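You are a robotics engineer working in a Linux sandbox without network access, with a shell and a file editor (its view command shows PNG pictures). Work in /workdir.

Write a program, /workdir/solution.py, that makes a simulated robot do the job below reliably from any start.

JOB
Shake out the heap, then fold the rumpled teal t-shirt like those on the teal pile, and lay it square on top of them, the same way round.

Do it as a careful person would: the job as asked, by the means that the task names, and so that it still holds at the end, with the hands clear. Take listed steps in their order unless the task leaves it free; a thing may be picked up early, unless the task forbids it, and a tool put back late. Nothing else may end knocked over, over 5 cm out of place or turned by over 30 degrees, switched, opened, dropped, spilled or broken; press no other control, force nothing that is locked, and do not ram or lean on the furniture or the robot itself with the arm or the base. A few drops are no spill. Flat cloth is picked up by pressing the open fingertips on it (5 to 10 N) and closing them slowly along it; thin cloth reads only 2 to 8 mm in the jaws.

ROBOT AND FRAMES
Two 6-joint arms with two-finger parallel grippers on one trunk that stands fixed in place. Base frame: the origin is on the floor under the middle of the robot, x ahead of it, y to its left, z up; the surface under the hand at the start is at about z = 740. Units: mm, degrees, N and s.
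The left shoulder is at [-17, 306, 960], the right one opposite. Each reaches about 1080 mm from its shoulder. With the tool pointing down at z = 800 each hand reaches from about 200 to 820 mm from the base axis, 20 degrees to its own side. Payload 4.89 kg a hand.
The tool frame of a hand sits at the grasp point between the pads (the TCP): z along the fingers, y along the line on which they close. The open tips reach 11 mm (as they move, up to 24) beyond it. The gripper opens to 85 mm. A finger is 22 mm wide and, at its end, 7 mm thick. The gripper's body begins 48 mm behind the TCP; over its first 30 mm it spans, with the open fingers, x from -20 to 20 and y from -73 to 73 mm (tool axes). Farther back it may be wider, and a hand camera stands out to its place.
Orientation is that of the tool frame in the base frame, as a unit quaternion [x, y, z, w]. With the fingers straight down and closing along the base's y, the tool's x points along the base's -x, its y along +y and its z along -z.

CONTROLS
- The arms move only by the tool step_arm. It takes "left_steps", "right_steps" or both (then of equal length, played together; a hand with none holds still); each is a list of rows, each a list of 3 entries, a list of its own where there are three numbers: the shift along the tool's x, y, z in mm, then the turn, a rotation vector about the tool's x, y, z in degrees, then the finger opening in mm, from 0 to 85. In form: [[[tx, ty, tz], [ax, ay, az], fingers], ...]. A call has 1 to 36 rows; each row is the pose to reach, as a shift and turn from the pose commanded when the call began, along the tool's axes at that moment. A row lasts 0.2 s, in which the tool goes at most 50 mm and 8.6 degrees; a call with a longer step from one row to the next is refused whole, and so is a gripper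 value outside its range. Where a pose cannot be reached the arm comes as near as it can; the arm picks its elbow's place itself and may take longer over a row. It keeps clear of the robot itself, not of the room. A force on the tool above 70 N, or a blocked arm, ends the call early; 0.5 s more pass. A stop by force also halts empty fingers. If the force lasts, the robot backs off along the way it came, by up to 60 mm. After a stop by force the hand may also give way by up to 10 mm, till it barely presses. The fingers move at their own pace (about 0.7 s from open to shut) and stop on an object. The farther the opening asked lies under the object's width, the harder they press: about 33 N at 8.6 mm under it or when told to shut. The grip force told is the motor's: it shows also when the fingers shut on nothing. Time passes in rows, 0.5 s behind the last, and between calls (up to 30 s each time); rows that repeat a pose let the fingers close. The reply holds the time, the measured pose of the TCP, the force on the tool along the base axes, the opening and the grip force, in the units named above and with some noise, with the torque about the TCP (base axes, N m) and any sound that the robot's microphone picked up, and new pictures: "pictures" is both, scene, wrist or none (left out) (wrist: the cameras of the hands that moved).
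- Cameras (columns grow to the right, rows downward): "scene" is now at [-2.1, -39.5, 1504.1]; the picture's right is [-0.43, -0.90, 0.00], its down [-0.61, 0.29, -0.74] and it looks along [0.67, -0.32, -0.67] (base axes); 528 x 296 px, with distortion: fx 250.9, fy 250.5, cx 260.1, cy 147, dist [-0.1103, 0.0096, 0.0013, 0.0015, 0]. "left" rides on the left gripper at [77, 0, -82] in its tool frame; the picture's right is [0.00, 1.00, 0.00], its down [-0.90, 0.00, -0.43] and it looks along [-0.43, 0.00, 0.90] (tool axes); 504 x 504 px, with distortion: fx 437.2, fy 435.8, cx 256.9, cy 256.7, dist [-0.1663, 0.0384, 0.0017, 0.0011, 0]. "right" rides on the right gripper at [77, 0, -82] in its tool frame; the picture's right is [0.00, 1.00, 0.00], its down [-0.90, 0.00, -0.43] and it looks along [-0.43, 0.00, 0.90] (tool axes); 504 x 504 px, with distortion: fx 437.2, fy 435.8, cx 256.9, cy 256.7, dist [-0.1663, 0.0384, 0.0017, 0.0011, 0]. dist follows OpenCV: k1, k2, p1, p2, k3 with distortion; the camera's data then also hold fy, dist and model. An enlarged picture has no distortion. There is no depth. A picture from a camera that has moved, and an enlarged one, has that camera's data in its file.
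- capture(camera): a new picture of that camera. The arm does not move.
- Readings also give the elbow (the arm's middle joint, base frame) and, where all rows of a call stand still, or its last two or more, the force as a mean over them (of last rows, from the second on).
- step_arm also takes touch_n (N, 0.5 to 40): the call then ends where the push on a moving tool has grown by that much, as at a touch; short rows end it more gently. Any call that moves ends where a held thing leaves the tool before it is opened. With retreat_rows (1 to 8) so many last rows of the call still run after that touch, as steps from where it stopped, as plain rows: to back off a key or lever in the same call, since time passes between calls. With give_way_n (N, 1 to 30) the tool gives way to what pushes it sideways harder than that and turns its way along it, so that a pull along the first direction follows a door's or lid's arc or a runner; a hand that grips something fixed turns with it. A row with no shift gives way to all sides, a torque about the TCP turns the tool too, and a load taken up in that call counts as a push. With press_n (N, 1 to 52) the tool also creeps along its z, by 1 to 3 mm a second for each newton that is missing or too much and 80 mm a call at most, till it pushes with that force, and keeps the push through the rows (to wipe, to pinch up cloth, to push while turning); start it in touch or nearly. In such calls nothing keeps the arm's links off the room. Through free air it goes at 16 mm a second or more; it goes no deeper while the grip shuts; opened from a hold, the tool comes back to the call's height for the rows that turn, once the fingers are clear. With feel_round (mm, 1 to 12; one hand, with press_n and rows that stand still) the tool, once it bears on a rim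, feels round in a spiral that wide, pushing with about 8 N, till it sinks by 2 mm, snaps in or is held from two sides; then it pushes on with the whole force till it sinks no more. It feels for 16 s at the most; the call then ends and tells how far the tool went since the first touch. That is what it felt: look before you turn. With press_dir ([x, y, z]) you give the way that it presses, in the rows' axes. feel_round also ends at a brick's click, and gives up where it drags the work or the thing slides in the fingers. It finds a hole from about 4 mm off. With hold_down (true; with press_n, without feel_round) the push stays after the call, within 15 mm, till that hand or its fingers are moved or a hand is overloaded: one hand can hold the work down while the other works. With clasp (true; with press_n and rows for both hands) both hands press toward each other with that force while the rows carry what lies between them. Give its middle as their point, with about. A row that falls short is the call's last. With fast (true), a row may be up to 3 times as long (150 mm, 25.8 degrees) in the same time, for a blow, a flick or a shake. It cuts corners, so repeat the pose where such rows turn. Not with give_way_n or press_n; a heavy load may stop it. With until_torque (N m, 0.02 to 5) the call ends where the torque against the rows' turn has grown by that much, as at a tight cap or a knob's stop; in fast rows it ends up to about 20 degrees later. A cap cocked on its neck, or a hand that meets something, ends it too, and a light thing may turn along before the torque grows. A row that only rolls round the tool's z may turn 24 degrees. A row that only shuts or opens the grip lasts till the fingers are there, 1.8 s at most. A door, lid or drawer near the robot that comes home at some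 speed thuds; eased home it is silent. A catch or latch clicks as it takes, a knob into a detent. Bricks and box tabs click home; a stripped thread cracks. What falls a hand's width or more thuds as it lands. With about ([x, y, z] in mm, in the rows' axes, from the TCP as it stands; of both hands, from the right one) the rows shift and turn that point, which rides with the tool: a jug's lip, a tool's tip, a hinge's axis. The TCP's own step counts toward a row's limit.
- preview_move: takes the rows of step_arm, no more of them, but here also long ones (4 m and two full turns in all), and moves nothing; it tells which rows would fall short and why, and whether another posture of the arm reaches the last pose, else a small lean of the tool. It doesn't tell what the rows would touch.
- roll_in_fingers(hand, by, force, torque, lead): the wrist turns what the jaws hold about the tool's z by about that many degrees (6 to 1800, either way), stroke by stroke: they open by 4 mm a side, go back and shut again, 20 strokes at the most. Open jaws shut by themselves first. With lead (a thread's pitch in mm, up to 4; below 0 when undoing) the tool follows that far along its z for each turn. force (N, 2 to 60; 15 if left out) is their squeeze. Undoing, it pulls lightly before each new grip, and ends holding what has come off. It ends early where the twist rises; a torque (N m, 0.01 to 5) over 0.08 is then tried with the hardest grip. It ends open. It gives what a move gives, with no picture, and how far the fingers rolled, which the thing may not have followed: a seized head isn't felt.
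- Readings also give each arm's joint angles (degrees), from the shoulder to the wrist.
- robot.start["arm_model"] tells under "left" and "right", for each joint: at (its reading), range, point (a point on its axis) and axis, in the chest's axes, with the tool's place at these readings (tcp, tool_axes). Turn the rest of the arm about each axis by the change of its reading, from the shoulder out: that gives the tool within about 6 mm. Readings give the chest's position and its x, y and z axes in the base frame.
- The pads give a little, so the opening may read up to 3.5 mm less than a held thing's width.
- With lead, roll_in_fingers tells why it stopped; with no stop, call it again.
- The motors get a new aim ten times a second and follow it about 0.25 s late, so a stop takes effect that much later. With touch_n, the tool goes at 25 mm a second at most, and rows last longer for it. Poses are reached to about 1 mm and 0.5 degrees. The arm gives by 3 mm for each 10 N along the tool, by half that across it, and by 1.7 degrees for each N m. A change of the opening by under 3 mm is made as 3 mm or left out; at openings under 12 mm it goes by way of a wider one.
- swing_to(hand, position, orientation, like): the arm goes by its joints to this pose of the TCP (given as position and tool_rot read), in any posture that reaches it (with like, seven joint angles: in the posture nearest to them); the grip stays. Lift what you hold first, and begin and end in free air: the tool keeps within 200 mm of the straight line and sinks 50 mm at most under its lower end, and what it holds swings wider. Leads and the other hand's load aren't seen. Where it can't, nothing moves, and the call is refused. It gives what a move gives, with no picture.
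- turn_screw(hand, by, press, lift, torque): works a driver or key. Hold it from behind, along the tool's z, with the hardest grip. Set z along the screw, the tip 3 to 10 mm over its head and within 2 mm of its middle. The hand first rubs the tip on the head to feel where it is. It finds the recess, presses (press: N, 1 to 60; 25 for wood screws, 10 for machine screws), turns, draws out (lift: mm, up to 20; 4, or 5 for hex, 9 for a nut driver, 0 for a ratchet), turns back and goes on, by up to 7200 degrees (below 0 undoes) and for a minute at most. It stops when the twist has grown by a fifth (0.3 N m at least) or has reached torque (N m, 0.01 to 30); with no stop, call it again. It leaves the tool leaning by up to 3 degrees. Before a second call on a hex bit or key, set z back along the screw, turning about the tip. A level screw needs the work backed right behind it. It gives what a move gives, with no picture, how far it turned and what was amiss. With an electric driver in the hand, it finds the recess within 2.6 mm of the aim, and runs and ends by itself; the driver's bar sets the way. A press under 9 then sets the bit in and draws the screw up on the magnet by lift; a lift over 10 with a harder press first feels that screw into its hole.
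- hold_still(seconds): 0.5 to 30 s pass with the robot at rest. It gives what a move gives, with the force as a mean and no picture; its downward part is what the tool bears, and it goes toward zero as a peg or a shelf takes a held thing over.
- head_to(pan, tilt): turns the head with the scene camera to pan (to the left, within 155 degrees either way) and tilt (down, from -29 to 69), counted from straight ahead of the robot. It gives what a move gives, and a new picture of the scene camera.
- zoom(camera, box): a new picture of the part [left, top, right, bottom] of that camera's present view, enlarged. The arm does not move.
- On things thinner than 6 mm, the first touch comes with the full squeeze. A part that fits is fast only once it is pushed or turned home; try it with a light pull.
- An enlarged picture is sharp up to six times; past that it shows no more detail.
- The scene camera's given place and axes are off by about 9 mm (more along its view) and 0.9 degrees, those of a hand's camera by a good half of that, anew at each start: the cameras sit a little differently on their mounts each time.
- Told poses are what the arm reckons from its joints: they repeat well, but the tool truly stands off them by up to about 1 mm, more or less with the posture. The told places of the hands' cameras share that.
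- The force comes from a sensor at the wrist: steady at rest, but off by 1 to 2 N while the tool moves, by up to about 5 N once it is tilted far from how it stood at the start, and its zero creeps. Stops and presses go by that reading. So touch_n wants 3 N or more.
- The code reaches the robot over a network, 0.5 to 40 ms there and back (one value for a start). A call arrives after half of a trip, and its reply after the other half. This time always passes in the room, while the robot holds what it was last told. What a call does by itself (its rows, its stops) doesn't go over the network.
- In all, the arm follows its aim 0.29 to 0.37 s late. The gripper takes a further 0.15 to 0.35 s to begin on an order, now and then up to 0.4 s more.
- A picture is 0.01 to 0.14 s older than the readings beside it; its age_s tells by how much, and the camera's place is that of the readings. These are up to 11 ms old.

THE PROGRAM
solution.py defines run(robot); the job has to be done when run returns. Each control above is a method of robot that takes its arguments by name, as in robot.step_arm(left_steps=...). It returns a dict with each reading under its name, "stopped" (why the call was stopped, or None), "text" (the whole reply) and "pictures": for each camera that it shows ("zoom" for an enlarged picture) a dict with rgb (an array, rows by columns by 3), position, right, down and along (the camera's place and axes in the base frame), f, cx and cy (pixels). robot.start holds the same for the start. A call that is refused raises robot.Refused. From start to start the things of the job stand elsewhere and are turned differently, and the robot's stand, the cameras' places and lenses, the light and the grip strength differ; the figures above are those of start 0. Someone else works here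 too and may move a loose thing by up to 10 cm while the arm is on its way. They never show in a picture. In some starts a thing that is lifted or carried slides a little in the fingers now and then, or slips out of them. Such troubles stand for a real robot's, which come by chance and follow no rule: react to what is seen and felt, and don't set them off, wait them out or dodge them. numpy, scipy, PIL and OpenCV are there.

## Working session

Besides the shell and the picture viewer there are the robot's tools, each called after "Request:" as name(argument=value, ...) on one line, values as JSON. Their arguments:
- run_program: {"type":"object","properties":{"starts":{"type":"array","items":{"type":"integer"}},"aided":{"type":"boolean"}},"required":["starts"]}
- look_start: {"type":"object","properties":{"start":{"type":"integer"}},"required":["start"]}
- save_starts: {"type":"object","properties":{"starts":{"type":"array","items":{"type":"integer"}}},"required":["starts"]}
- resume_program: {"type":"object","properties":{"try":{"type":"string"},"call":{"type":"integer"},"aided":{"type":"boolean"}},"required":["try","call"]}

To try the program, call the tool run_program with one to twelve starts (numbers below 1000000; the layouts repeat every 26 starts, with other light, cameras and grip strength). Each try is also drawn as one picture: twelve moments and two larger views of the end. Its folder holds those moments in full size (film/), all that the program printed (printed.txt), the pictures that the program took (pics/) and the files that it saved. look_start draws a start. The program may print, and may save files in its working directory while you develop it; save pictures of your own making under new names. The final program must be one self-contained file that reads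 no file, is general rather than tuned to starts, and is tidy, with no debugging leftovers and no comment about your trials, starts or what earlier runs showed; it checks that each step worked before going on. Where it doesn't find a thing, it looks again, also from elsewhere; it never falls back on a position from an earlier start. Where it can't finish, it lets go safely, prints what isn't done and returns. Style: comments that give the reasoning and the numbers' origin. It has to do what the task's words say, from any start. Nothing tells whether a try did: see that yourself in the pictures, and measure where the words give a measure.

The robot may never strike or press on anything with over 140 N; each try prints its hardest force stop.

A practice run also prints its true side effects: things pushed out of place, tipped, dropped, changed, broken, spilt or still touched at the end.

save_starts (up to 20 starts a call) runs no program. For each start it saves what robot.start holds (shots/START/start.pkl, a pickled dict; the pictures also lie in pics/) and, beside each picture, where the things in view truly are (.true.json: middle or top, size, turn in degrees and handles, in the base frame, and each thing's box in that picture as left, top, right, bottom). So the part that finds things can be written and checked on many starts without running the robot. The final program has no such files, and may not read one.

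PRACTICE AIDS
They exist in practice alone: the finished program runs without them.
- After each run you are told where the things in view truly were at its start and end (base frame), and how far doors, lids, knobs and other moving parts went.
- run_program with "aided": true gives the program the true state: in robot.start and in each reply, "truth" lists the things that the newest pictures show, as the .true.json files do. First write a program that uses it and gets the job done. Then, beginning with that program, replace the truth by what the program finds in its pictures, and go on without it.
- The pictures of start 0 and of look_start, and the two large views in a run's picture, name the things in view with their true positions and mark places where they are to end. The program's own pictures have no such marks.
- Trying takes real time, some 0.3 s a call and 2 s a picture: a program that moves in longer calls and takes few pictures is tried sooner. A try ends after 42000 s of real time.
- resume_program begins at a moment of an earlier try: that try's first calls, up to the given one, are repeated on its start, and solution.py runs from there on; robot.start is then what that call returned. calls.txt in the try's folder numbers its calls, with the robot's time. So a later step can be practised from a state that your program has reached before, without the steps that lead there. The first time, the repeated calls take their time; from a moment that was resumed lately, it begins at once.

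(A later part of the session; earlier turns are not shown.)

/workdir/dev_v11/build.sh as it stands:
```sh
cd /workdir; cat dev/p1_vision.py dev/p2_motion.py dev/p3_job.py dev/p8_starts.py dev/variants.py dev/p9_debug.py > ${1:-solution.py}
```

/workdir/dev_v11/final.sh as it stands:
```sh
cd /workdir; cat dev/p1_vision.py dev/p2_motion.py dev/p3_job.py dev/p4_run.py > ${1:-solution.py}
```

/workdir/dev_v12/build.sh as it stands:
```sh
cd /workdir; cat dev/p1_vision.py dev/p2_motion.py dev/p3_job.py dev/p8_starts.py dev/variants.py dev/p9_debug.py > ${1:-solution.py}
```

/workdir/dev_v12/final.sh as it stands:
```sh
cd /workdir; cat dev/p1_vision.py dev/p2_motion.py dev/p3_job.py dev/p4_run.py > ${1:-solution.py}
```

```bash
cd /workdir && sed -n 351,700p dev/p3_job.py; cat dev/p4_run.py
```

```text
    # ---- shaking out

    def misses(self, corner):
        return sum(np.linalg.norm(corner['place'] - place) < 25 for place in self.missed)

    def choose_corners(self, shape):
        """Two sharp corners that the hands reach, or None: toward the aims, else on opposite sides.

        Sharp ones are cuffs or hem corners rather than the round ends of folds.
        """
        def worth(pair):                 # in mm
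            a, b = (corner['place'] for corner in pair)
            flaws = sum(4 * max(0, corner['tip'] - 124) + 60 * self.misses(corner) for corner in pair)
            if self.aims is None:
                return np.linalg.norm(a - b) + abs(wrap(pair[0]['inward'] - pair[1]['inward'])) / 2 - flaws
            return -2 * np.linalg.norm(np.subtract([(a, b), (b, a)], self.aims), axis=2).sum(axis=1).min() - flaws

        corners = shape.corners(130 if self.aims is None else 150)       # a corner that was let go may have curled
        left, right = ([corner for corner in corners if self.corner_pose(hand, corner)] for hand in HANDS)
        pairs = [(a, b) for a in left for b in right if np.linalg.norm(a['place'] - b['place']) > 130 and uncrossed(a['place'], b['place'])]
        for pair in sorted(pairs, key=worth, reverse=True)[:4]:
            poses = dict(zip(HANDS, map(self.corner_pose, HANDS, pair)))
            if self.arms.can_pass([{hand: pose.raised(130) for hand, pose in poses.items()}, poses] + self.way_up(poses)):
                return dict(zip(HANDS, pair))
        return None

    def way_up(self, poses):
        """From the table to the shaking place, the cloth slack between the hands.

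        First a little toward the lane, which eases the left arm at the end of its reach.
        """
        shift = 75 * unit(bearing([400, self.lane] - (poses['left'].tip + poses['right'].tip)[:2] / 2))
        span = min(span_of(poses), 250)  # leaves room for the wrists however they are turned
        apart = (span - span_of(poses)) / 8 * unit(bearing(poses['left'].tip - poses['right'].tip))
        rise = {hand: reaching(hand, pose.but(xy=pose.tip[:2] + shift + SIDE[hand] * apart, z=TABLE + 130)) for hand, pose in poses.items()}
        return [rise] + wheel(rise, self.pair(*SHAKE_AT, span, 90))

    def draw_out(self, shape):
        """Where two hands find no hold, one takes the sharpest corner and draws the shirt out along the lane."""
        for corner in sorted(shape.corners(175), key=lambda corner: corner['angle'] + 30 * self.misses(corner)):
            hand = 'left' if corner['place'][1] > 0 else 'right'
            if self.corner_pose(hand, corner):
                self.stand_clear()
                self.take_corners({hand: corner})
                self.trail(hand)
                return self.find_shirt()
        raise Setback('no corner of the shirt is in reach')

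    def shake_and_lay(self, span, keep):
        """Two quick beats at the shaking place, then down onto the table.

        What hangs lowest is always a cuff or a hem corner. Should another shake be needed, it aims at
        that and at the corner in the hand to keep; so the corners change, and no twist builds up.
        """
        x, z = SHAKE_AT
        beats = [self.pair(x + dx, z + dz, span, 90) for dx, dz in ((0, 0), (-55, 35), (45, -35), (-55, 35), (45, -35), (0, 0), (0, 0))]
        self.arms.play({hand: [beat[hand] for beat in beats] for hand in HANDS}, fast=True)
        self.check_hold(HANDS)
        self.shaken, self.laid_out, self.near_pile = True, False, False
        way = LAY_AWAY if span > SHIRT_LENGTH else LAY_NEAR
        self.follow([self.pair(x, z, span, 90) for x, z in way])
        self.aims = self.arms.pose[keep].tip[:2], HUNG_LOWEST
        self.let_go(HANDS, CORNER_JAW)
        return self.survey([way[-1][0] - 190, self.lane])

    def shake_out(self, shape):
        """Lifts the shirt by two corners, pulls it taut between them, shakes it and lays it down."""
        arms, corners = self.arms, self.choose_corners(shape)
        if not corners:
            return self.draw_out(shape)
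        self.take_corners(corners)
        self.follow(self.way_up(arms.pose))
        for _ in range(3):               # apart till the cloth pulls; a fold that slips open can feel like that too
            self.follow([self.pair(*SHAKE_AT, CUFF_SPAN + 30, 90)], stride=10, touch_n=3)
            if not arms.reply['stopped'] or arms.reply['right_ft_force'][1] - arms.reply['left_ft_force'][1] > 3:
                break
        span = span_of(arms.pose) - (14 if arms.reply['stopped'] else 0)     # a stop comes 0.25 s late, at 50 mm a second
        return self.shake_and_lay(span, keep=min(HANDS, key=lambda hand: corners[hand]['place'][0]))     # what hung lowest before

    def shake_by_collar(self, shape, frame):
        """Undoes a fold that has gone wrong: just beside the collar the hands hold no flap."""
        self.take(shape, {hand: self.pinch_pose(hand, frame.at(-ABOVE_FLAPS, SIDE[hand] * BESIDE_COLLAR),
                                                [bearing(frame.along) - 90 * SIDE[hand]], CORNER_JAW) for hand in HANDS}, 5, firm=True)
        span = span_of(self.arms.pose)
        self.follow([self.pair(*SHAKE_AT, span, 90)])
        shape = self.shake_and_lay(span, 'right')
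        self.aims = CUFFS
        return shape

    def take_hem(self, shape, hem, facing):
        """Pinches the hem, if the hands can: for facing 1 so that the side that is up will be laid out up, for -1 the other."""
        frame = Frame(np.mean(hem, axis=0), leftward(hem[1] - hem[0]))
        w = np.linalg.norm(hem[1] - hem[0]) / 2 - FROM_CORNER
        spots = {hand: frame.at(FROM_EDGE, facing * SIDE[hand] * w) for hand in HANDS}
        poses = {hand: self.pinch_pose(hand, xy, [bearing(facing * frame.along)], HEM_JAW) for hand, xy in spots.items()}
        if not (uncrossed(*spots.values()) and all(poses.values()) and self.arms.can_pass(
                [{hand: pose.raised(HOVER) for hand, pose in poses.items()}, poses] + wheel(poses, self.pair(*LAY_TOWARD[0], 2 * w)))):
            return False
        self.take(shape, poses, 3)
        return True

    def lay_by_hem(self, stages):
        self.follow(wheel(self.arms.pose, stages[0]) + stages[1:])
        self.let_go(HANDS, HEM_JAW)
        self.laid_out = True
        return self.survey([500, self.lane])

    def lay_out(self, shape, hem, facing):
        """Lifts the shirt by its hem and lays it down toward the robot, if the hands can with that facing."""
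        if not (self.take_hem(shape, hem, facing) or self.take_hem(shape, hem, -facing)):
            return self.shake_out(shape)
        return self.lay_by_hem([self.pair(x, z, span_of(self.arms.pose)) for x, z in LAY_TOWARD])

    def turn_over(self, shape, hem):
        """For a shirt laid out face down. The arms can't cross, so they turn it by a quarter and change places."""
        if self.take_hem(shape, hem, 1):
            stages = [self.pair(x, z, span_of(self.arms.pose), left=left, turn=90) for x, z, left in LAY_ASIDE]
            shape = self.lay_by_hem(stages)
            # Should a corner have tucked itself in, the hem is where it was let go.
            hem = find_hem(shape) or [stages[-1][hand].tip[:2] - [SIDE[hand] * FROM_CORNER, FROM_EDGE] for hand in HANDS]
        return self.lay_out(shape, hem, -1)

    # ---- folding

    def fold_side(self, shirt, side):
        """Turns one side under: the hands take the line of the fold at the hem and at the shoulder."""
        frame, first = shirt.frame, shirt.reach[-side] > OPEN_SIDE
        ends = (0, self.pile.width / 2 - TAPER), (shirt.length, self.pile.width / 2)         # s, and half the width there
        if first:
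            at_hem, at_shoulder = (half - FIRST_INSET for _, half in ends)
        else:                            # within bounds, or the collar would not stay in the middle
            at_hem, at_shoulder = (np.clip(2 * half - SECOND_INSET - shirt.edge(-side, s), half - 9, half + 5) for s, half in ends)
        near, far = HANDS[::side]        # each arm keeps to its own side of the other
        spots = {near: frame.at(shirt.end(-1, side * at_hem) + FROM_HEM, side * at_hem),
                 far: frame.at(shirt.end(1, side * at_shoulder) - FROM_SHOULDER, side * at_shoulder)}
        jaws = {near: HEM_JAW, far: SHOULDER_JAW}
        self.take(shirt.shape, {hand: self.pinch_pose(hand, xy, [bearing(frame.along)], jaws[hand]) for hand, xy in spots.items()}, 3)
        start = dict(self.arms.pose)
        inward, (across, up) = -side * frame.across, FIRST_LIFT if first else SECOND_LIFT
        apart = {near: -STRETCH / 2 * frame.along, far: STRETCH / 2 * frame.along}

        def at(way, height):
            return {hand: reaching(hand, pose.but(xy=pose.tip[:2] + apart[hand] + way * across * inward, z=TABLE + max(height * up, 7)))
                    for hand, pose in start.items()}

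        # Inward as much as up, so that the rest of the shirt is not pulled along.
        self.follow([at(0.5, 0.5), at(1, 1)], stride=40)
        # Down till the sleeve touches, then back at a slope that lays it flat.
        self.follow([at(0.97, 0.77), at(0.45, 0.35), at(0, 0)], stride=25)
        self.sweep_off({hand: pose.but(jaw=20) for hand, pose in at(-35 / across, 0).items()})
        return self.survey(frame.at(shirt.length / 2, 15 * side * first), 6 if first else 10)

    def on_pile_at(self, s, height, spread, toe=LEAST_TOE_IN, jaw=0.0):
        """Both hands side by side over the pile, their cameras outward, their fingers pointing inward by toe."""
        frame = self.pile.frame
        # Within 250 mm of the right arm's first axis the left camera meets that shoulder; a degree of lean gains 2.3 mm.
        lean = np.clip((275 - np.linalg.norm(frame.at(s, 0) - SHOULDER['right'][:2])) / 2.3, 0, 34)
        z = self.pile_top + height + jaw / 2 * np.sin(np.radians(lean))  # one finger then hangs lower
        return {hand: reaching(hand, Pose([*frame.at(s, SIDE[hand] * spread), z], bearing(frame.along) - 90 * SIDE[hand],
                                          -SIDE[hand] * toe * frame.across - lean * frame.along, jaw)) for hand in HANDS}

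    def put_on_pile(self, strip):
        """Makes the last fold in the air and draws the shirt onto the pile, fold first."""
        try:                             # someone may have moved the pile meanwhile
            self.pile = self.measure_pile([self.look_down_on_pile()], self.pile.frame.origin)
        except Setback:
            self.find_pile()
        frame, length = strip.frame, self.pile.length
        poses = {hand: Pose([*frame.at(strip.length / 2 - length, SIDE[hand] * STRIP_SPREAD), TABLE], bearing(frame.along) - 90 * SIDE[hand], jaw=STRIP_JAW)
                 for hand in HANDS}
        self.arms.move({hand: pose.but(xy=pose.tip[:2] + 40 * SIDE[hand] * frame.across, z=TABLE + 200) for hand, pose in poses.items()})
        self.take(strip.shape, poses, 8, FOUR_PLIES, firm=True)
        start = dict(self.arms.pose)
        spread, hang = span_of(self.arms.pose) / 2, length - STRIP_JAW / 2      # the pinch has gathered the rest
        # Up and toward the collar, which stays where it is while the hem half swings in under.
        lifted = {hand: pose.but(xy=pose.tip[:2] + 0.7 * hang * frame.along, z=TABLE + hang, lean=-SIDE[hand] * TOE_IN * frame.across)
                  for hand, pose in start.items()}
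        self.follow([lifted, {hand: pose.raised(25) for hand, pose in lifted.items()}])
        self.near_pile = True
        end = length / 2 - hang - 3      # the rounded fold ends short of where it is let go
        stages = [self.on_pile_at(end + way * hang, height * hang, spread, TOE_IN) for way, height in DRAW]
        self.follow(stages[:1])
        self.follow(stages[1:] + [self.on_pile_at(end, PACKET, spread)], stride=30)
        self.on_pile = True
        self.sweep_off(self.on_pile_at(end - 25, PACKET, spread, jaw=30))

    # ---- checking the result

    def look_at_stack(self):
        """The outline of the pile with the shirt on it, whose edges are some 8 mm under the shirt's top."""
        found = shapes([self.look_down_on_pile()], around(self.pile.frame.origin, 220), self.pile_top + PACKET - 8)
        if not found:
            raise Setback('the pile is not in view')
        return min(found, key=lambda shape: np.linalg.norm(shape.middle - self.pile.frame.origin))

    def excess(self, stack):
        """How far the stack stands out beyond the pile: rows (fold, right) and (collar, left)."""
        p = self.pile.frame.of(stack.outline)
        return np.array([-p.min(axis=0), p.max(axis=0)]) - [self.pile.length / 2, self.pile.width / 2] - PILE_RIM

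    def square_up(self, stack):
        """Nudges in the shoulders, which widen in the air. A push of over 25 mm would raise a crease."""
        p = self.pile.frame.of(stack.outline)
        stages = [{}, {}, {}, {}, {}, {}]
        for hand in HANDS:
            s, w = p[np.argmax(SIDE[hand] * p[:, 1])] * [1, SIDE[hand]]
            # The fingers are 22 mm wide; most of a push springs back.
            push = np.clip(2.5 * (w - self.pile.width / 2 - 4), -5, 25)
            for stage, (beside, height) in zip(stages, ((35, 150), (35, 14), (15, 14), (11 - push, 14), (35, 14), (35, 150))):
                stage[hand] = self.on_pile_at(np.clip(s, -40, 65), height, w + beside, 20, 30)[hand]
        self.arms.move({hand: [stage[hand] for stage in stages] for hand in HANDS})

    def smooth(self, stack, by, middle):
        """Pulls out a pleat that runs down from the collar: the fingertips press on both shoulders and part."""
        s = self.pile.frame.of(collar_of(stack, self.pile.frame))[0] - 42    # both open fingertips then stand on cloth

        def at(hand, height, out=0):
            return self.on_pile_at(s, height, STRIP_SPREAD + 4 + SIDE[hand] * middle + out, jaw=CORNER_JAW)[hand]

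        self.arms.move({hand: [at(hand, 150, 30), at(hand, PACKET + 25), at(hand, PACKET)] for hand in HANDS})
        self.arms.play({hand: [at(hand, PACKET, out) for out in np.r_[np.zeros(6), np.linspace(0, by / 2, 6)]] for hand in HANDS}, press_n=SMOOTH_FORCE)
        self.arms.move({hand: [at(hand, PACKET + 25, by / 2), at(hand, 150, 30)] for hand in HANDS})

    def tidy(self):
        """Squares the shirt up and smooths it as far as it needs that; returns the stack as it then lies."""
        stack = self.look_at_stack()
        sides = self.excess(stack)[:, 1]
        if max(sides.sum(), sides.max()) > TOLERANCE / 2 and sides.max() < TOLERANCE + 8:    # a nudge gains 8 mm at best
            self.square_up(stack)
            stack = self.look_at_stack()
        for _ in range(2):
            pleat, middle = find_pleat(stack, self.pile.frame)
            room = TOLERANCE - self.excess(stack)[:, 1].sum()
            if pleat < SLACK or pleat / 2 > room:    # up to half of the pleat comes out as width
                break
            self.smooth(stack, pleat, middle)
            stack = self.look_at_stack()
        return stack

    def inspect(self, stack):
        """What is amiss with the stack, or None."""
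        excess, frame = self.excess(stack), self.pile.frame
        if np.abs(excess).max() > TOLERANCE:
            return 'the shirt lies off the edges of the pile'
        if np.abs(excess.sum(axis=0)).max() > TOLERANCE:
            return 'the shirt is not the size of the others'
        w = frame.of(stack.outline)[:, 1]
        flare = max(side.max() - np.median(side[side > COLLAR_TIPS / 2 + 15]) for side in (w, -w))       # beyond the side's middle
        if max(flare, Oblong(stack, frame.along).overhang) > STICKING_OUT:
            return 'something sticks out'
        if abs(frame.of(collar_of(stack, frame))[1]) > TOLERANCE or len(stack.print) < 1000:
            return 'the collar does not show in the middle'
        if find_pleat(stack, frame)[0] > 2 * SLACK:
            return 'the shirt is not smooth'
        return None

    def take_off_pile(self, stack):
        """Takes the shirt beside its collar, peels it off the pile, first one half, then the other, and shakes it open."""
        s, middle = np.clip(self.pile.frame.of(collar_of(stack, self.pile.frame)), [90, -25], [125, 25]) - [ON_CHEST, 0]

        def at(s, height, jaw=0.0, out=0):
            return {hand: self.on_pile_at(s, height, BESIDE_COLLAR + SIDE[hand] * middle + out, jaw=jaw)[hand] for hand in HANDS}

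        self.arms.move(at(s, 150, STRIP_JAW, 30))
        self.on_pile = False
        self.pinch(at(s, 0, STRIP_JAW), PACKET, least=0.5, firm=False)
        span = span_of(self.arms.pose)
        self.follow([at(0, 0.45 * SHIRT_LENGTH), at(s, SHIRT_LENGTH - 30), self.pair(*SHAKE_AT, span, 90)])
        return self.shake_and_lay(span, 'right')

    # ---- the whole job

    def choose_step(self, shape):
        """The step that the shirt needs next, and what that step works from."""
        if not self.shaken:
            return self.shake_out, shape

        def fresh(step, times):          # a step that has not helped so many times in a row makes way for another
            return self.tried[-times:] != [step.__name__] * times

        shirt = Spread(shape)
        # Beyond these bounds a hand would not reach the hem or the far shoulder, or a sleeve would meet the pile.
        if self.laid_out and shirt.straight and 240 < shirt.frame.origin[0] < 340 and abs(shape.middle[1] - self.lane) < 70:
            strip = Oblong(shape, shirt.frame.along)
            flaw = max(abs(strip.width + WIDENING - self.pile.width), abs(strip.frame.of(shirt.frame.at(shirt.length, 0))[1]))
            if flaw < STRIP_TOLERANCE and strip.overhang < STICKING_OUT and fresh(self.put_on_pile, 3):
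                return self.put_on_pile, strip
            # A flap narrower than the jaws' opening can't be turned under.
            if sum(shirt.reach.values()) > self.pile.width + SHOULDER_JAW and fresh(self.fold_side, 4):
                return self.fold_side, shirt, max((1, -1), key=lambda side: min(shirt.reach[side], OPEN_SIDE))
        hem, collar = find_hem(shape), find_collar(shape)
        just_laid, face_up = self.tried[-1] in ('lay_out', 'turn_over') and self.laid_out, len(shape.print) > 1000
        # Laid out and yet too short: the hem has rolled, as it does when the shirt is flipped, and stays so while it is held.
        rolled = just_laid and (collar and not shirt.straight if face_up else np.ptp(shape.outline[:, 0]) < SHIRT_LENGTH - 17)
        if hem and not rolled and just_laid and not face_up and fresh(self.turn_over, 2):
            return self.turn_over, shape, hem
        if hem and not rolled and fresh(self.lay_out, 3):
            return self.lay_out, shape, hem, 1 if face_up else -1
        if rolled or (shirt.straight and min(shirt.reach.values()) > SHIRT_WIDTH / 2 + 15):      # or both sleeves show
            self.aims = CUFFS
        elif collar and shirt.straight and 'shake_by_collar' not in self.tried[-3:]:
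            return self.shake_by_collar, shape, collar
        return (self.shake_out if fresh(self.shake_out, 5) else self.draw_out), shape

    def do(self):
        """Returns None when the job is done, else what is amiss."""
        shape, amiss, redone = None, 'the shirt is not folded', 0
        for _ in range(ROUNDS):
            try:
                if self.fingertips is None:
                    self.calibrate_hands()
                elif self.pile is None:
                    self.find_pile()
                elif not self.on_pile:
                    step, *arguments = self.choose_step(shape or self.find_shirt())
                    self.tried.append(step.__name__)
                    shape = step(*arguments)
                else:
                    stack = self.tidy()
                    amiss = self.inspect(stack)
                    if amiss is None or redone == 2:
                        break
                    print('Again, since %s.' % amiss)
                    redone, amiss = redone + 1, 'the shirt is not on the pile'
                    shape = self.take_off_pile(stack)
            except (Setback, self.robot.Refused) as setback:
                print('Setback: %s.' % setback)
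                shape = None
                self.settle()
        self.settle()
        return amiss

    def settle(self):
        """Gets the hands empty and clear, whatever has happened."""
        for gently in (True, True, False):
            try:
                return self.put_down(gently)
            except (Setback, self.robot.Refused) as setback:
                print('Setback while letting go: %s.' % setback)


def run(robot):
    amiss = Job(robot).do()
    print('Not done: %s.' % amiss if amiss else 'The shirt lies folded on the pile.')
```

```bash
cd /workdir && cat dev/p9_debug.py; cat dev/seq.sh
```

```text
# ================= practice layer (not in the final program)
import time, pickle, traceback
T0 = time.time()
V, NV, JOB, FIRED, WHERE = {}, [0], [None], set(), []
np.set_printoptions(precision=1, suppress=True, linewidth=200)
class Enough(BaseException): pass
def note(*a):
    print(*[round(float(x), 1) if isinstance(x, (float, np.floating)) else x for x in a])
def state(job, tag):
    r = job.arms.reply
    print('[%s] real %d t %.0f' % (tag, time.time() - T0, r['t']), *['%s z%.1f F%.1f o%.1f g%.0f' % (h[0].upper(), r[h + '_position'][2], r[h + '_ft_force'][2], r[h + '_opening'], r[h + '_grasp_force']) for h in HANDS])
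def truth(job, r=None):
    for t in (r or job.arms.reply).get('truth', []):
        if t['name'] == 'teal t-shirt':
            print('    truth', {k: (np.array(v, int).tolist() if k in ('own_corners', 'corners', 'neck', 'centre') else v) for k, v in t.items() if k not in ('name', 'box')})
def piles(job, r=None, tag=''):
    print('    piles', tag, [(t['centre'], t.get('yaw')) for t in (r or job.arms.reply).get('truth', []) if t['name'] != 'teal t-shirt'])
def debug_view(job, shape, xy, z=None, half=(270, 290)):
    NV[0] += 1
    cams = [job.hand_camera(h) for h in HANDS if h in job.arms.reply['pictures']]
    xs = np.arange(xy[0] + half[0], xy[0] - half[0], -1.); ys = np.arange(xy[1] + half[1], xy[1] - half[1], -1.)
    Y, X = np.meshgrid(ys, xs); G = np.dstack([X, Y, np.full_like(X, z or TABLE + 3)])
    im = np.zeros(G.shape, np.uint8); best = np.zeros(X.shape)
    for c in cams:
        u, v = c.pixels(G); st = 1 / np.linalg.norm(G - c.place, axis=2)
        use = (u > 0) & (u < 503) & (v > 0) & (v < c.rows) & (st > best)
        im[use] = cv2.remap(c.rgb, u, v, cv2.INTER_LINEAR)[use]; best[use] = st[use]
    im = cv2.convertScaleAbs(im[:, :, ::-1], alpha=1.4)
    if shape is not None:
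        for p in shape.outline[::4]:
            cv2.circle(im, (int(round(ys[0] - p[1])), int(round(xs[0] - p[0]))), 0, (0, 255, 255))
        pickle.dump((shape.outline, shape.print, shape.whole, shape.cut), open('shape%02d.pkl' % NV[0], 'wb'))
    if z and z > 770:
        for p in job.pile.shape.outline[::4]:
            cv2.circle(im, (int(round(ys[0] - p[1])), int(round(xs[0] - p[0]))), 0, (0, 0, 255))
    cv2.imwrite('top%02d.png' % NV[0], im)
def debug_scene(job, p=None, R=100):
    NV[0] += 1
    if p is None:
        p = np.mean([job.arms.pose[h].tip for h in HANDS], axis=0); p[2] = max(760, p[2] - 100)
    c = Camera(dict(position=[-4, 0, 1492], right=[0, -1, 0], down=[-.766, 0, -.643], along=[.643, 0, -.766], f=251, cx=260, cy=147, rgb=np.zeros((296, 528, 3)), dist=[-.11, .01, 0, 0, 0]))
    u, v = [float(x) for x in c.pixels(np.asarray(p, float))]
    H = int(R * .7); u = np.clip(u, R, 528 - R); v = np.clip(v, H, 296 - H)
    r = job.robot.zoom(camera='scene', box=[int(u - R), int(v - H), int(u + R), int(v + H)])
    cv2.imwrite('side%02d.png' % NV[0], r['pictures']['zoom']['rgb'][:, :, ::-1])
    return r
def wrap_method(name, before=None, after=None):
    inner = getattr(Job, name)
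    def outer(job, *a, **k):
        if job.arms.reply['t'] > V.get('cap', 420) and name != 'put_down': raise Enough()
        if name == 'take_off_pile' and V.get('noredo'): raise Enough()
        WHERE.append([name, 0])
        try:
            if before: before(job, *a, **k)
            r = inner(job, *a, **k)
            if after:
                r2 = after(job, r, *a, **k)
                if r2 is not None: r = r2
            return r
        finally:
            WHERE.pop()
    outer.__name__ = name
    setattr(Job, name, outer)
def after_survey(job, shape, xy, z=3):
    debug_view(job, shape, (shape.outline.min(0) + shape.outline.max(0)) / 2, TABLE + z); state(job, 'survey %d' % NV[0]); truth(job)
    sp = Spread(shape)
    if hasattr(sp, 'reach'):
        q = sp.frame.of(shape.outline)
        prof = lambda sd: np.array([(sd * q[np.abs(q[:, 0] - s) < 4, 1]).max() if (np.abs(q[:, 0] - s) < 4).any() else 0 for s in (20, 100, 200, 270, 330, 375)]).round()
        note('    spread', sp.straight, sp.length, sp.frame.origin, bearing(sp.frame.along), 'L', prof(1), 'R', prof(-1), 'hem', bool(find_hem(shape)))
    else: note('    not spread; hem', bool(find_hem(shape)), 'area', shape.area)
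def after_stack(job, shape):
    debug_view(job, shape, job.pile.frame.origin, job.pile_top + PACKET - 8, (170, 150)); state(job, 'stack %d' % NV[0]); truth(job); piles(job)
    note('    excess', job.excess(shape).ravel(), 'overhang', Oblong(shape, job.pile.frame.along).overhang, 'collar', job.pile.frame.of(collar_of(shape, job.pile.frame)), 'print', len(shape.print), 'pleat', *find_pleat(shape, job.pile.frame))
def after_pile(job, pile, *a):
    note('pile', pile.frame.origin, bearing(pile.frame.along), pile.width, pile.length, 'top', job.pile_top, 'print', len(pile.shape.print)); piles(job)
def before_follow(job, stages, **k):
    owner = [w for w in WHERE[:-1] if w[0] in STEPS][-1]; owner[1] += 1
    COUNT[owner[0]] = COUNT.get(owner[0], 0) + (owner[1] == 1)
    key = (owner[0], COUNT[owner[0]], owner[1])
    for fault in V.get('faults', ()):
        if fault[:3] == key and fault not in FIRED:
            FIRED.add(fault); hands, part = fault[3:]
            n = int(len(stages) * part)
            if n: job.arms.move({h: [s[h] for s in stages[:n]] for h in stages[0]})
            del stages[:n]
            print('FAULT', fault)
            job.arms.move({h: [job.arms.pose[h].but(jaw=j) for j in (30, 30, 30, 30, 30, 0, 0, 0, 0)] for h in hands})
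            state(job, 'fault'); debug_scene(job, R=130)
            job.check_hold(HANDS)
def after_follow(job, r, stages, **k):
    owner = [w for w in WHERE[:-1] if w[0] in STEPS][-1]
    if owner[0] == 'put_on_pile' and owner[1] >= 2 and V.get('watch', True):
        piles(job, debug_scene(job), 'follow %d' % owner[1])
def after_inspect(job, r, stack):
    note('inspect', r)
    if V.get('redo') and 'redo' not in FIRED:
        FIRED.add('redo'); return 'of a test'
def after_shift(shape, cam, xy, z, hide, reach=20, inner=shift_of):
    r = inner(shape, cam, xy, z, hide, reach); note('    shift', xy.round(), r[0], 100 * r[1]); return r
shift_of = after_shift
COUNT = {}
def keep_apart_logged(arms, stages, inner=Arms.can_pass):
    import types
    robot, text = arms.robot, []
    def preview(**k):
        r = robot.preview_move(**k); text.append(r['text']); return r
    arms.robot = types.SimpleNamespace(preview_move=preview)
    try: r = inner(arms, stages)
    finally: arms.robot = robot
    if 'short' in text[0]: note('    PREVIEW', r, *[stages[1][h].v.round() for h in HANDS], text[0].replace('\n', ' | '))
    return r
Arms.can_pass = keep_apart_logged
def play_logged(arms, rows, look=False, inner=Arms.play, **o):
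    try: inner(arms, rows, look, **o)
    except Setback as e:
        note('    AT', *[arms.pose[h].v.round() for h in HANDS], 'aim', *[p[-1].v.round() for p in rows.values()], arms.reply['left_joint angles'], arms.reply['right_joint angles'], arms.reply['left_ft_force'], arms.reply['right_ft_force']); raise
Arms.play = play_logged
STEPS = ('shake_out', 'shake_and_lay', 'draw_out', 'trail', 'shake_by_collar', 'lay_out', 'fold_side', 'put_on_pile', 'take_off_pile', 'square_up', 'smooth', 'find_shirt', 'put_down', 'turn_over')
for name in STEPS:
    wrap_method(name, before=lambda job, *a, name=name, **k: note('>>', name, 't', job.arms.reply['t'], *[x for x in a if isinstance(x, int)]))
wrap_method('survey', after=after_survey)
wrap_method('shake_and_lay', before=lambda job, span, keep: note('    span', span))
wrap_method('look_at_stack', after=after_stack)
wrap_method('measure_pile', after=after_pile)
wrap_method('pinch', after=lambda job, r, *a, **k: state(job, 'pinched'))
wrap_method('follow', before_follow, after_follow)
wrap_method('inspect', after=after_inspect)
def follow_looking(job, stages, inner=Job.follow, **k):
    if WHERE and WHERE[-1][0] == 'fold_side' and k.get('stride') == 40:
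        inner(job, stages, look=True, **k); state(job, 'lifted')
        for t in job.arms.reply.get('truth', []):
            if t['name'] == 'teal t-shirt': print('    lifted', np.array(t['corners'], int).tolist(), np.array(t['own_corners'], int).tolist())
        near = min(HANDS, key=lambda h: job.arms.pose[h].tip[0]); print('    tips', job.arms.pose[near].tip)
        cv2.imwrite('lift%02d.png' % NV[0], job.arms.reply['pictures'][near]['rgb'][:, :, ::-1])
    else: inner(job, stages, **k)
Job.follow = follow_looking
def let_go_logged(job, hands, jaw, inner=Job.let_go):
    if WHERE and WHERE[-1][0] == 'pinch': state(job, 'REPINCH ' + ' '.join(hands))
    return inner(job, hands, jaw)
Job.let_go = let_go_logged
wrap_method('find_shirt', after=lambda job, shape: debug_view(job, shape, shape.middle))
def after_choose(job, r, shape):
    if r[0].__name__ == 'fold_side':
        if V.get('turn') and 'turn' not in FIRED:
            FIRED.add('turn'); return job.turn_over, shape, find_hem(shape)
        if V.get('stop') and ('redo' in FIRED or 'refold' in FIRED): print('READY'); raise Enough()
    if V.get('refold') and r[0].__name__ == 'put_on_pile' and 'refold' not in FIRED:
        FIRED.add('refold'); collar = find_collar(shape); print('REFOLD', bool(collar))
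        if collar: return job.shake_by_collar, shape, collar
wrap_method('choose_step', after=after_choose)
def layout_of(robot):
    for t in robot.start.get('truth', []):
        if t['name'] == 'teal t-shirt':
            return int(np.argmin(np.linalg.norm(np.array(HEAPS) - t['centre'][:2], axis=1)))
def run(robot):
    k = layout_of(robot); V.update(VARIANTS.get(k, {})); print('layout', k, V)
    globals().update({a: b for a, b in V.items() if a.isupper()})
    job = Job(robot)
    try:
        print('RESULT', job.do())
        debug_scene(job, [*job.pile.frame.origin, 800], 60)
    except (Exception, Enough):
        print(traceback.format_exc()[-700:], job.arms.reply['text'][:600])
    state(job, 'end')
    for _ in range(40): print(' ' * 100)
for d in "$@"; do echo "${d#runs/}: $(grep -E '^>> (shake_out|draw_out|shake_by_collar|lay_out|fold_side|put_on_pile|take_off_pile|square_up|smooth|turn)|^Setback|^inspect|^RESULT|^FAULT|^REFOLD|^Traceback' $d/printed.txt | sed -E 's/^>> //; s/ t [0-9.]+//; s/shake_out/S/; s/turn_over/T/; s/lay_out -?1/L/; s/lay_out/L/; s/fold_side -?1/F/; s/put_on_pile/P/; s/take_off_pile/OFF/; s/shake_by_collar/C/; s/draw_out/D/; s/square_up/sq/; s/inspect None/ok/; s/^FAULT.*/FAULT/; s/Traceback.*/CAP/; s/; the commanded.*//; s/^Setback[^:]*: (.*)/[\1]/' | tr '\n' ' ')"; done
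```

```bash
cd /workdir && cat > dev/variants.py <<'EOF'
VARIANTS = {k: dict(cap=520, redo=True, watch=False) for k in range(26)}
for k, f in {7: ('fold_side', 1, 2, ('left',), 0.4), 9: ('fold_side', 2, 2, ('right',), 0.4), 11: ('put_on_pile', 1, 2, ('left',), 0),
             13: ('put_on_pile', 1, 3, ('right',), 0.5), 15: ('lay_out', 1, 1, ('right',), 0.5), 17: ('put_on_pile', 1, 1, ('right',), 0.5)}.items():
    VARIANTS[k] = dict(cap=520, faults=[f], watch=False)
EOF
sh dev/build.sh && for k in 6 7 11; do timeout 500 python3 dev/mock.py solution.py $k 2>&1 | grep -v '^ *$' | tail -5 | cut -c1-200; done; sh dev/final.sh /tmp/final_check.py; python3 -m pyflakes /tmp/final_check.py 2>&1 | head
```

```text
    excess [-9.6 59.1 71.1 -8.5] overhang 40.9 collar [172.1 -93.1] print 3049 pleat 0 -93.1
inspect the shirt lies off the edges of the pile
>> put_down t 279.2 True
RESULT the shirt lies off the edges of the pile
[end] real 4 t 284 L z1074.0 F0.0 o85.0 g30 R z1124.0 F0.0 o85.0 g30
    excess [ -9.6  -7.8 107.2  11.9] overhang 19.8 collar [220.6  13.1] print 3068 pleat 0 13.1
inspect the shirt lies off the edges of the pile
>> put_down t 320.0 True
RESULT the shirt lies off the edges of the pile
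[end] real 5 t 324 L z1074.0 F0.0 o85.0 g30 R z1124.0 F0.0 o85.0 g30
Setback: the shirt is not in sight.
>> put_down t 248.0 True
>> put_down t 250.0 True
RESULT the shirt is not folded
[end] real 26 t 252 L z1074.0 F0.0 o85.0 g30 R z1124.0 F0.0 o85.0 g30
python3.13: No module named pyflakes
```

Request:
run_program(starts=[266,267,268,269,270,271,272,273,274,275,276,277], aided=true)

```text
start 266: the program ran to its end; ended at 522 s after 173 calls; force stops 0; side effects: camp tee is still touched; picture: runs/040_start266/film.png
truly, at the start (base frame, mm): teal t-shirt middle [724.0, -357.0, 772.0], its own corners (two of the hem, then the upper outer ends) [[645.0, -345.0, 741.0], [718.0, -352.0, 741.0], [752.0, -463.0, 741.0], [686.0, -270.0, 741.0]], the middle of its top edge [801.0, -396.0, 745.0], 21% lying open; folded teal t-shirt middle [417.0, -271.0, 777.0], turned -68.0 degrees; folded teal t-shirt middle [420.0, -278.0, 756.0], turned -71.0 degrees
truly, at the end (base frame, mm): teal t-shirt middle [478.0, 145.0, 748.0], its own corners (two of the hem, then the upper outer ends) [[657.0, -47.0, 741.0], [380.0, -45.0, 743.0], [324.0, 224.0, 741.0], [623.0, 218.0, 741.0]], the middle of its top edge [430.0, 318.0, 742.0], 74% lying open; folded teal t-shirt middle [418.0, -271.0, 777.0], turned -68.0 degrees; shirt board middle [418.0, -276.0, 743.0], turned -70.0 degrees; folded teal t-shirt middle [420.0, -278.0, 756.0], turned -71.0 degrees

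start 267: the program ran to its end; ended at 373 s after 134 calls; force stops 0; side effects: none; picture: runs/040_start267/film.png
truly, at the start (base frame, mm): teal t-shirt middle [651.0, -469.0, 772.0], its own corners (two of the hem, then the upper outer ends) [[572.0, -476.0, 741.0], [644.0, -465.0, 741.0], [703.0, -565.0, 741.0], [593.0, -394.0, 741.0]], the middle of its top edge [735.0, -488.0, 745.0], 21% lying open; folded teal t-shirt middle [372.0, -327.0, 777.0], turned -96.0 degrees; folded teal t-shirt middle [370.0, -341.0, 756.0], turned -99.0 degrees
truly, at the end (base frame, mm): teal t-shirt middle [361.0, -329.0, 800.0], its own corners (two of the hem, then the upper outer ends) [[456.0, -311.0, 800.0], [449.0, -375.0, 803.0], [417.0, -306.0, 803.0], [409.0, -383.0, 801.0]], the middle of its top edge [469.0, -341.0, 790.0], 27% lying open; folded teal t-shirt middle [372.0, -327.0, 777.0], turned -96.0 degrees; folded teal t-shirt middle [369.0, -341.0, 756.0], turned -99.0 degrees; shirt board middle [370.0, -332.0, 743.0], turned -97.0 degrees

start 268: the program ran to its end; ended at 391 s after 133 calls; force stops 0; side effects: none; picture: runs/040_start268/film.png
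truly, at the start (base frame, mm): teal t-shirt middle [732.0, -418.0, 772.0], its own corners (two of the hem, then the upper outer ends) [[653.0, -407.0, 741.0], [726.0, -413.0, 741.0], [762.0, -524.0, 741.0], [692.0, -332.0, 741.0]], the middle of its top edge [810.0, -456.0, 745.0], 21% lying open; folded teal t-shirt middle [403.0, -367.0, 777.0], turned -104.0 degrees; folded teal t-shirt middle [399.0, -377.0, 756.0], turned -107.0 degrees; shirt board middle [401.0, -372.0, 743.0], turned -105.0 degrees
truly, at the end (base frame, mm): teal t-shirt middle [390.0, -365.0, 800.0], its own corners (two of the hem, then the upper outer ends) [[494.0, -378.0, 796.0], [477.0, -415.0, 797.0], [442.0, -322.0, 808.0], [440.0, -370.0, 806.0]], the middle of its top edge [496.0, -394.0, 796.0], 26% lying open; folded teal t-shirt middle [403.0, -368.0, 777.0], turned -104.0 degrees; folded teal t-shirt middle [399.0, -377.0, 756.0], turned -107.0 degrees; shirt board middle [401.0, -372.0, 743.0], turned -105.0 degrees

start 269: the program ran to its end; ended at 406 s after 138 calls; force stops 0; side effects: none; picture: runs/040_start269/film.png
truly, at the start (base frame, mm): teal t-shirt middle [751.0, -403.0, 772.0], its own corners (two of the hem, then the upper outer ends) [[674.0, -386.0, 741.0], [746.0, -398.0, 741.0], [772.0, -511.0, 741.0], [719.0, -314.0, 741.0]], the middle of its top edge [826.0, -448.0, 745.0], 21% lying open; folded teal t-shirt middle [412.0, -303.0, 777.0], turned -98.0 degrees; folded teal t-shirt middle [410.0, -317.0, 756.0], turned -100.0 degrees; shirt board middle [411.0, -308.0, 743.0], turned -99.0 degrees
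truly, at the end (base frame, mm): teal t-shirt middle [400.0, -296.0, 800.0], its own corners (two of the hem, then the upper outer ends) [[498.0, -299.0, 799.0], [487.0, -350.0, 798.0], [443.0, -271.0, 808.0], [462.0, -317.0, 793.0]], the middle of its top edge [504.0, -312.0, 794.0], 27% lying open; folded teal t-shirt middle [412.0, -303.0, 777.0], turned -98.0 degrees; folded teal t-shirt middle [410.0, -317.0, 756.0], turned -100.0 degrees; shirt board middle [411.0, -308.0, 743.0], turned -99.0 degrees

start 270: the program ran to its end; ended at 373 s after 132 calls; force stops 0; side effects: none; picture: runs/040_start270/film.png
truly, at the start (base frame, mm): teal t-shirt middle [761.0, -390.0, 772.0], its own corners (two of the hem, then the upper outer ends) [[682.0, -396.0, 741.0], [754.0, -386.0, 741.0], [813.0, -487.0, 741.0], [704.0, -314.0, 741.0]], the middle of its top edge [845.0, -410.0, 745.0], 21% lying open; folded teal t-shirt middle [431.0, -284.0, 777.0], turned -84.0 degrees; folded teal t-shirt middle [433.0, -289.0, 756.0], turned -87.0 degrees; shirt board middle [431.0, -289.0, 743.0], turned -86.0 degrees
truly, at the end (base frame, mm): teal t-shirt middle [415.0, -288.0, 802.0], its own corners (two of the hem, then the upper outer ends) [[513.0, -276.0, 798.0], [508.0, -297.0, 804.0], [457.0, -234.0, 805.0], [451.0, -324.0, 811.0]], the middle of its top edge [523.0, -266.0, 796.0], 26% lying open; folded teal t-shirt middle [431.0, -284.0, 777.0], turned -84.0 degrees; folded teal t-shirt middle [433.0, -289.0, 756.0], turned -87.0 degrees; shirt board middle [430.0, -289.0, 743.0], turned -86.0 degrees

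start 271: the program ran to its end; ended at 526 s after 177 calls; force stops 0; side effects: none; picture: runs/040_start271/film.png
truly, at the start (base frame, mm): teal t-shirt middle [732.0, -434.0, 772.0], its own corners (two of the hem, then the upper outer ends) [[653.0, -427.0, 741.0], [726.0, -430.0, 741.0], [767.0, -539.0, 741.0], [689.0, -350.0, 741.0]], the middle of its top edge [812.0, -469.0, 745.0], 21% lying open; folded teal t-shirt middle [436.0, -293.0, 777.0], turned -84.0 degrees; folded teal t-shirt middle [438.0, -298.0, 756.0], turned -87.0 degrees; shirt board middle [435.0, -298.0, 743.0], turned -86.0 degrees
truly, at the end (base frame, mm): teal t-shirt middle [513.0, 75.0, 746.0], its own corners (two of the hem, then the upper outer ends) [[283.0, 126.0, 742.0], [286.0, -44.0, 747.0], [634.0, -27.0, 748.0], [623.0, 64.0, 743.0]], the middle of its top edge [712.0, 97.0, 742.0], 70% lying open

start 272: the program ran to its end; ended at 522 s after 170 calls; force stops 0; side effects: none; picture: runs/040_start272/film.png
truly, at the start (base frame, mm): teal t-shirt middle [734.0, -442.0, 772.0], its own corners (two of the hem, then the upper outer ends) [[658.0, -466.0, 741.0], [726.0, -441.0, 741.0], [805.0, -526.0, 741.0], [662.0, -381.0, 741.0]], the middle of its top edge [821.0, -445.0, 745.0], 21% lying open; folded teal t-shirt middle [405.0, -360.0, 777.0], turned -112.0 degrees; folded teal t-shirt middle [399.0, -364.0, 756.0], turned -114.0 degrees; shirt board middle [402.0, -365.0, 743.0], turned -113.0 degrees
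truly, at the end (base frame, mm): teal t-shirt middle [513.0, 98.0, 748.0], its own corners (two of the hem, then the upper outer ends) [[284.0, 109.0, 742.0], [288.0, 55.0, 741.0], [623.0, 127.0, 749.0], [613.0, 151.0, 756.0]], the middle of its top edge [709.0, 101.0, 742.0], 49% lying open

start 273: the program ran to its end; ended at 164 s after 64 calls; force stops 0; side effects: none; picture: runs/040_start273/film.png
truly, at the start (base frame, mm): teal t-shirt middle [710.0, -346.0, 772.0], its own corners (two of the hem, then the upper outer ends) [[633.0, -328.0, 741.0], [705.0, -341.0, 741.0], [730.0, -455.0, 741.0], [679.0, -257.0, 741.0]], the middle of its top edge [784.0, -392.0, 745.0], 21% lying open; folded teal t-shirt middle [458.0, -242.0, 777.0], turned -88.0 degrees; folded teal t-shirt middle [457.0, -250.0, 756.0], turned -91.0 degrees; shirt board middle [456.0, -247.0, 743.0], turned -89.0 degrees
truly, at the end (base frame, mm): teal t-shirt middle [447.0, -242.0, 803.0], its own corners (two of the hem, then the upper outer ends) [[548.0, -226.0, 797.0], [542.0, -263.0, 802.0], [475.0, -195.0, 802.0], [482.0, -279.0, 804.0]], the middle of its top edge [556.0, -226.0, 797.0], 24% lying open; folded teal t-shirt middle [457.0, -242.0, 777.0], turned -88.0 degrees; folded teal t-shirt middle [457.0, -250.0, 756.0], turned -91.0 degrees; shirt board middle [456.0, -247.0, 743.0], turned -89.0 degrees

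start 274: the program ran to its end; ended at 522 s after 172 calls; force stops 0; side effects: camp tee is still touched; picture: runs/040_start274/film.png
truly, at the start (base frame, mm): teal t-shirt middle [653.0, -448.0, 772.0], its own corners (two of the hem, then the upper outer ends) [[573.0, -447.0, 741.0], [646.0, -444.0, 741.0], [695.0, -550.0, 741.0], [603.0, -367.0, 741.0]], the middle of its top edge [735.0, -477.0, 745.0], 20% lying open; folded teal t-shirt middle [397.0, -297.0, 777.0], turned -83.0 degrees; folded teal t-shirt middle [399.0, -301.0, 756.0], turned -85.0 degrees; shirt board middle [396.0, -302.0, 743.0], turned -84.0 degrees
truly, at the end (base frame, mm): teal t-shirt middle [538.0, 104.0, 750.0], its own corners (two of the hem, then the upper outer ends) [[334.0, 151.0, 744.0], [337.0, 10.0, 742.0], [547.0, 50.0, 763.0], [579.0, 233.0, 753.0]], the middle of its top edge [709.0, 84.0, 742.0], 60% lying open

start 275: the program ran to its end; ended at 193 s after 74 calls; force stops 0; side effects: none; picture: runs/040_start275/film.png
truly, at the start (base frame, mm): teal t-shirt middle [754.0, -437.0, 772.0], its own corners (two of the hem, then the upper outer ends) [[675.0, -429.0, 741.0], [748.0, -433.0, 741.0], [787.0, -543.0, 741.0], [713.0, -353.0, 741.0]], the middle of its top edge [833.0, -474.0, 745.0], 20% lying open; folded teal t-shirt middle [401.0, -288.0, 777.0], turned -86.0 degrees; folded teal t-shirt middle [403.0, -294.0, 756.0], turned -89.0 degrees; shirt board middle [400.0, -293.0, 743.0], turned -88.0 degrees
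truly, at the end (base frame, mm): teal t-shirt middle [388.0, -295.0, 800.0], its own corners (two of the hem, then the upper outer ends) [[492.0, -231.0, 792.0], [476.0, -339.0, 799.0], [442.0, -261.0, 797.0], [401.0, -320.0, 799.0]], the middle of its top edge [501.0, -286.0, 789.0], 28% lying open; folded teal t-shirt middle [401.0, -288.0, 777.0], turned -86.0 degrees; folded teal t-shirt middle [403.0, -294.0, 756.0], turned -89.0 degrees; shirt board middle [400.0, -293.0, 743.0], turned -88.0 degrees

start 276: the program ran to its end; ended at 521 s after 175 calls; force stops 0; side effects: none; picture: runs/040_start276/film.png
truly, at the start (base frame, mm): teal t-shirt middle [700.0, -473.0, 772.0], its own corners (two of the hem, then the upper outer ends) [[622.0, -489.0, 741.0], [692.0, -471.0, 741.0], [763.0, -564.0, 741.0], [634.0, -405.0, 741.0]], the middle of its top edge [786.0, -484.0, 745.0], 21% lying open; folded teal t-shirt middle [406.0, -270.0, 777.0], turned -85.0 degrees; folded teal t-shirt middle [408.0, -276.0, 756.0], turned -88.0 degrees; shirt board middle [405.0, -275.0, 743.0], turned -86.0 degrees
truly, at the end (base frame, mm): teal t-shirt middle [456.0, 86.0, 747.0], its own corners (two of the hem, then the upper outer ends) [[334.0, 242.0, 753.0], [325.0, -47.0, 751.0], [544.0, -37.0, 741.0], [527.0, 253.0, 741.0]], the middle of its top edge [644.0, 81.0, 742.0], 75% lying open; folded teal t-shirt middle [406.0, -270.0, 777.0], turned -85.0 degrees; folded teal t-shirt middle [408.0, -276.0, 756.0], turned -88.0 degrees; shirt board middle [405.0, -275.0, 743.0], turned -86.0 degrees

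start 277: the program ran to its end; ended at 523 s after 169 calls; force stops 0; side effects: none; picture: runs/040_start277/film.png
truly, at the start (base frame, mm): teal t-shirt middle [651.0, -451.0, 772.0], its own corners (two of the hem, then the upper outer ends) [[572.0, -446.0, 741.0], [645.0, -447.0, 741.0], [689.0, -555.0, 741.0], [605.0, -368.0, 741.0]], the middle of its top edge [732.0, -484.0, 745.0], 21% lying open; folded teal t-shirt middle [387.0, -320.0, 777.0], turned -104.0 degrees; folded teal t-shirt middle [383.0, -330.0, 756.0], turned -106.0 degrees; shirt board middle [384.0, -325.0, 743.0], turned -105.0 degrees
truly, at the end (base frame, mm): teal t-shirt middle [518.0, 93.0, 744.0], its own corners (two of the hem, then the upper outer ends) [[293.0, 251.0, 742.0], [301.0, -46.0, 742.0], [646.0, -2.0, 754.0], [616.0, 289.0, 750.0]], the middle of its top edge [713.0, 76.0, 742.0], 90% lying open
```

```bash
cd /workdir && sh dev/seq.sh runs/040_start2*
```

```text
040_start266: S L F F P ok OFF S S S L T L S S S L T L 
040_start267: S L F FAULT [the left hand holds no cloth.] S [the left hand holds no cloth.] S S S L F F P sq ok RESULT None 
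040_start268: S L F F P ok OFF S S S L F F P ok RESULT None 
040_start269: S L F F FAULT [the right hand holds no cloth.] S L T L S L F F P sq ok RESULT None 
040_start270: S L F F P ok OFF S S S L F F P ok RESULT None 
040_start271: S L F F P FAULT [the left hand holds no cloth.] S S L L S S L T L S L F 
040_start272: S L F F P sq ok OFF S S L S L S S S L F F CAP 
040_start273: S L F F P FAULT ok RESULT None 
040_start274: S L F F P ok OFF S S S L S L F F F P sq inspect the shirt is not the size of the others OFF S 
040_start275: S L FAULT [the right hand holds no cloth.] L F F P sq ok RESULT None 
040_start276: S L F F P sq ok OFF S S S L S S S S L T L S 
040_start277: S L F F P FAULT [the right hand holds no cloth.] S S L S S S L T L S L F 
```

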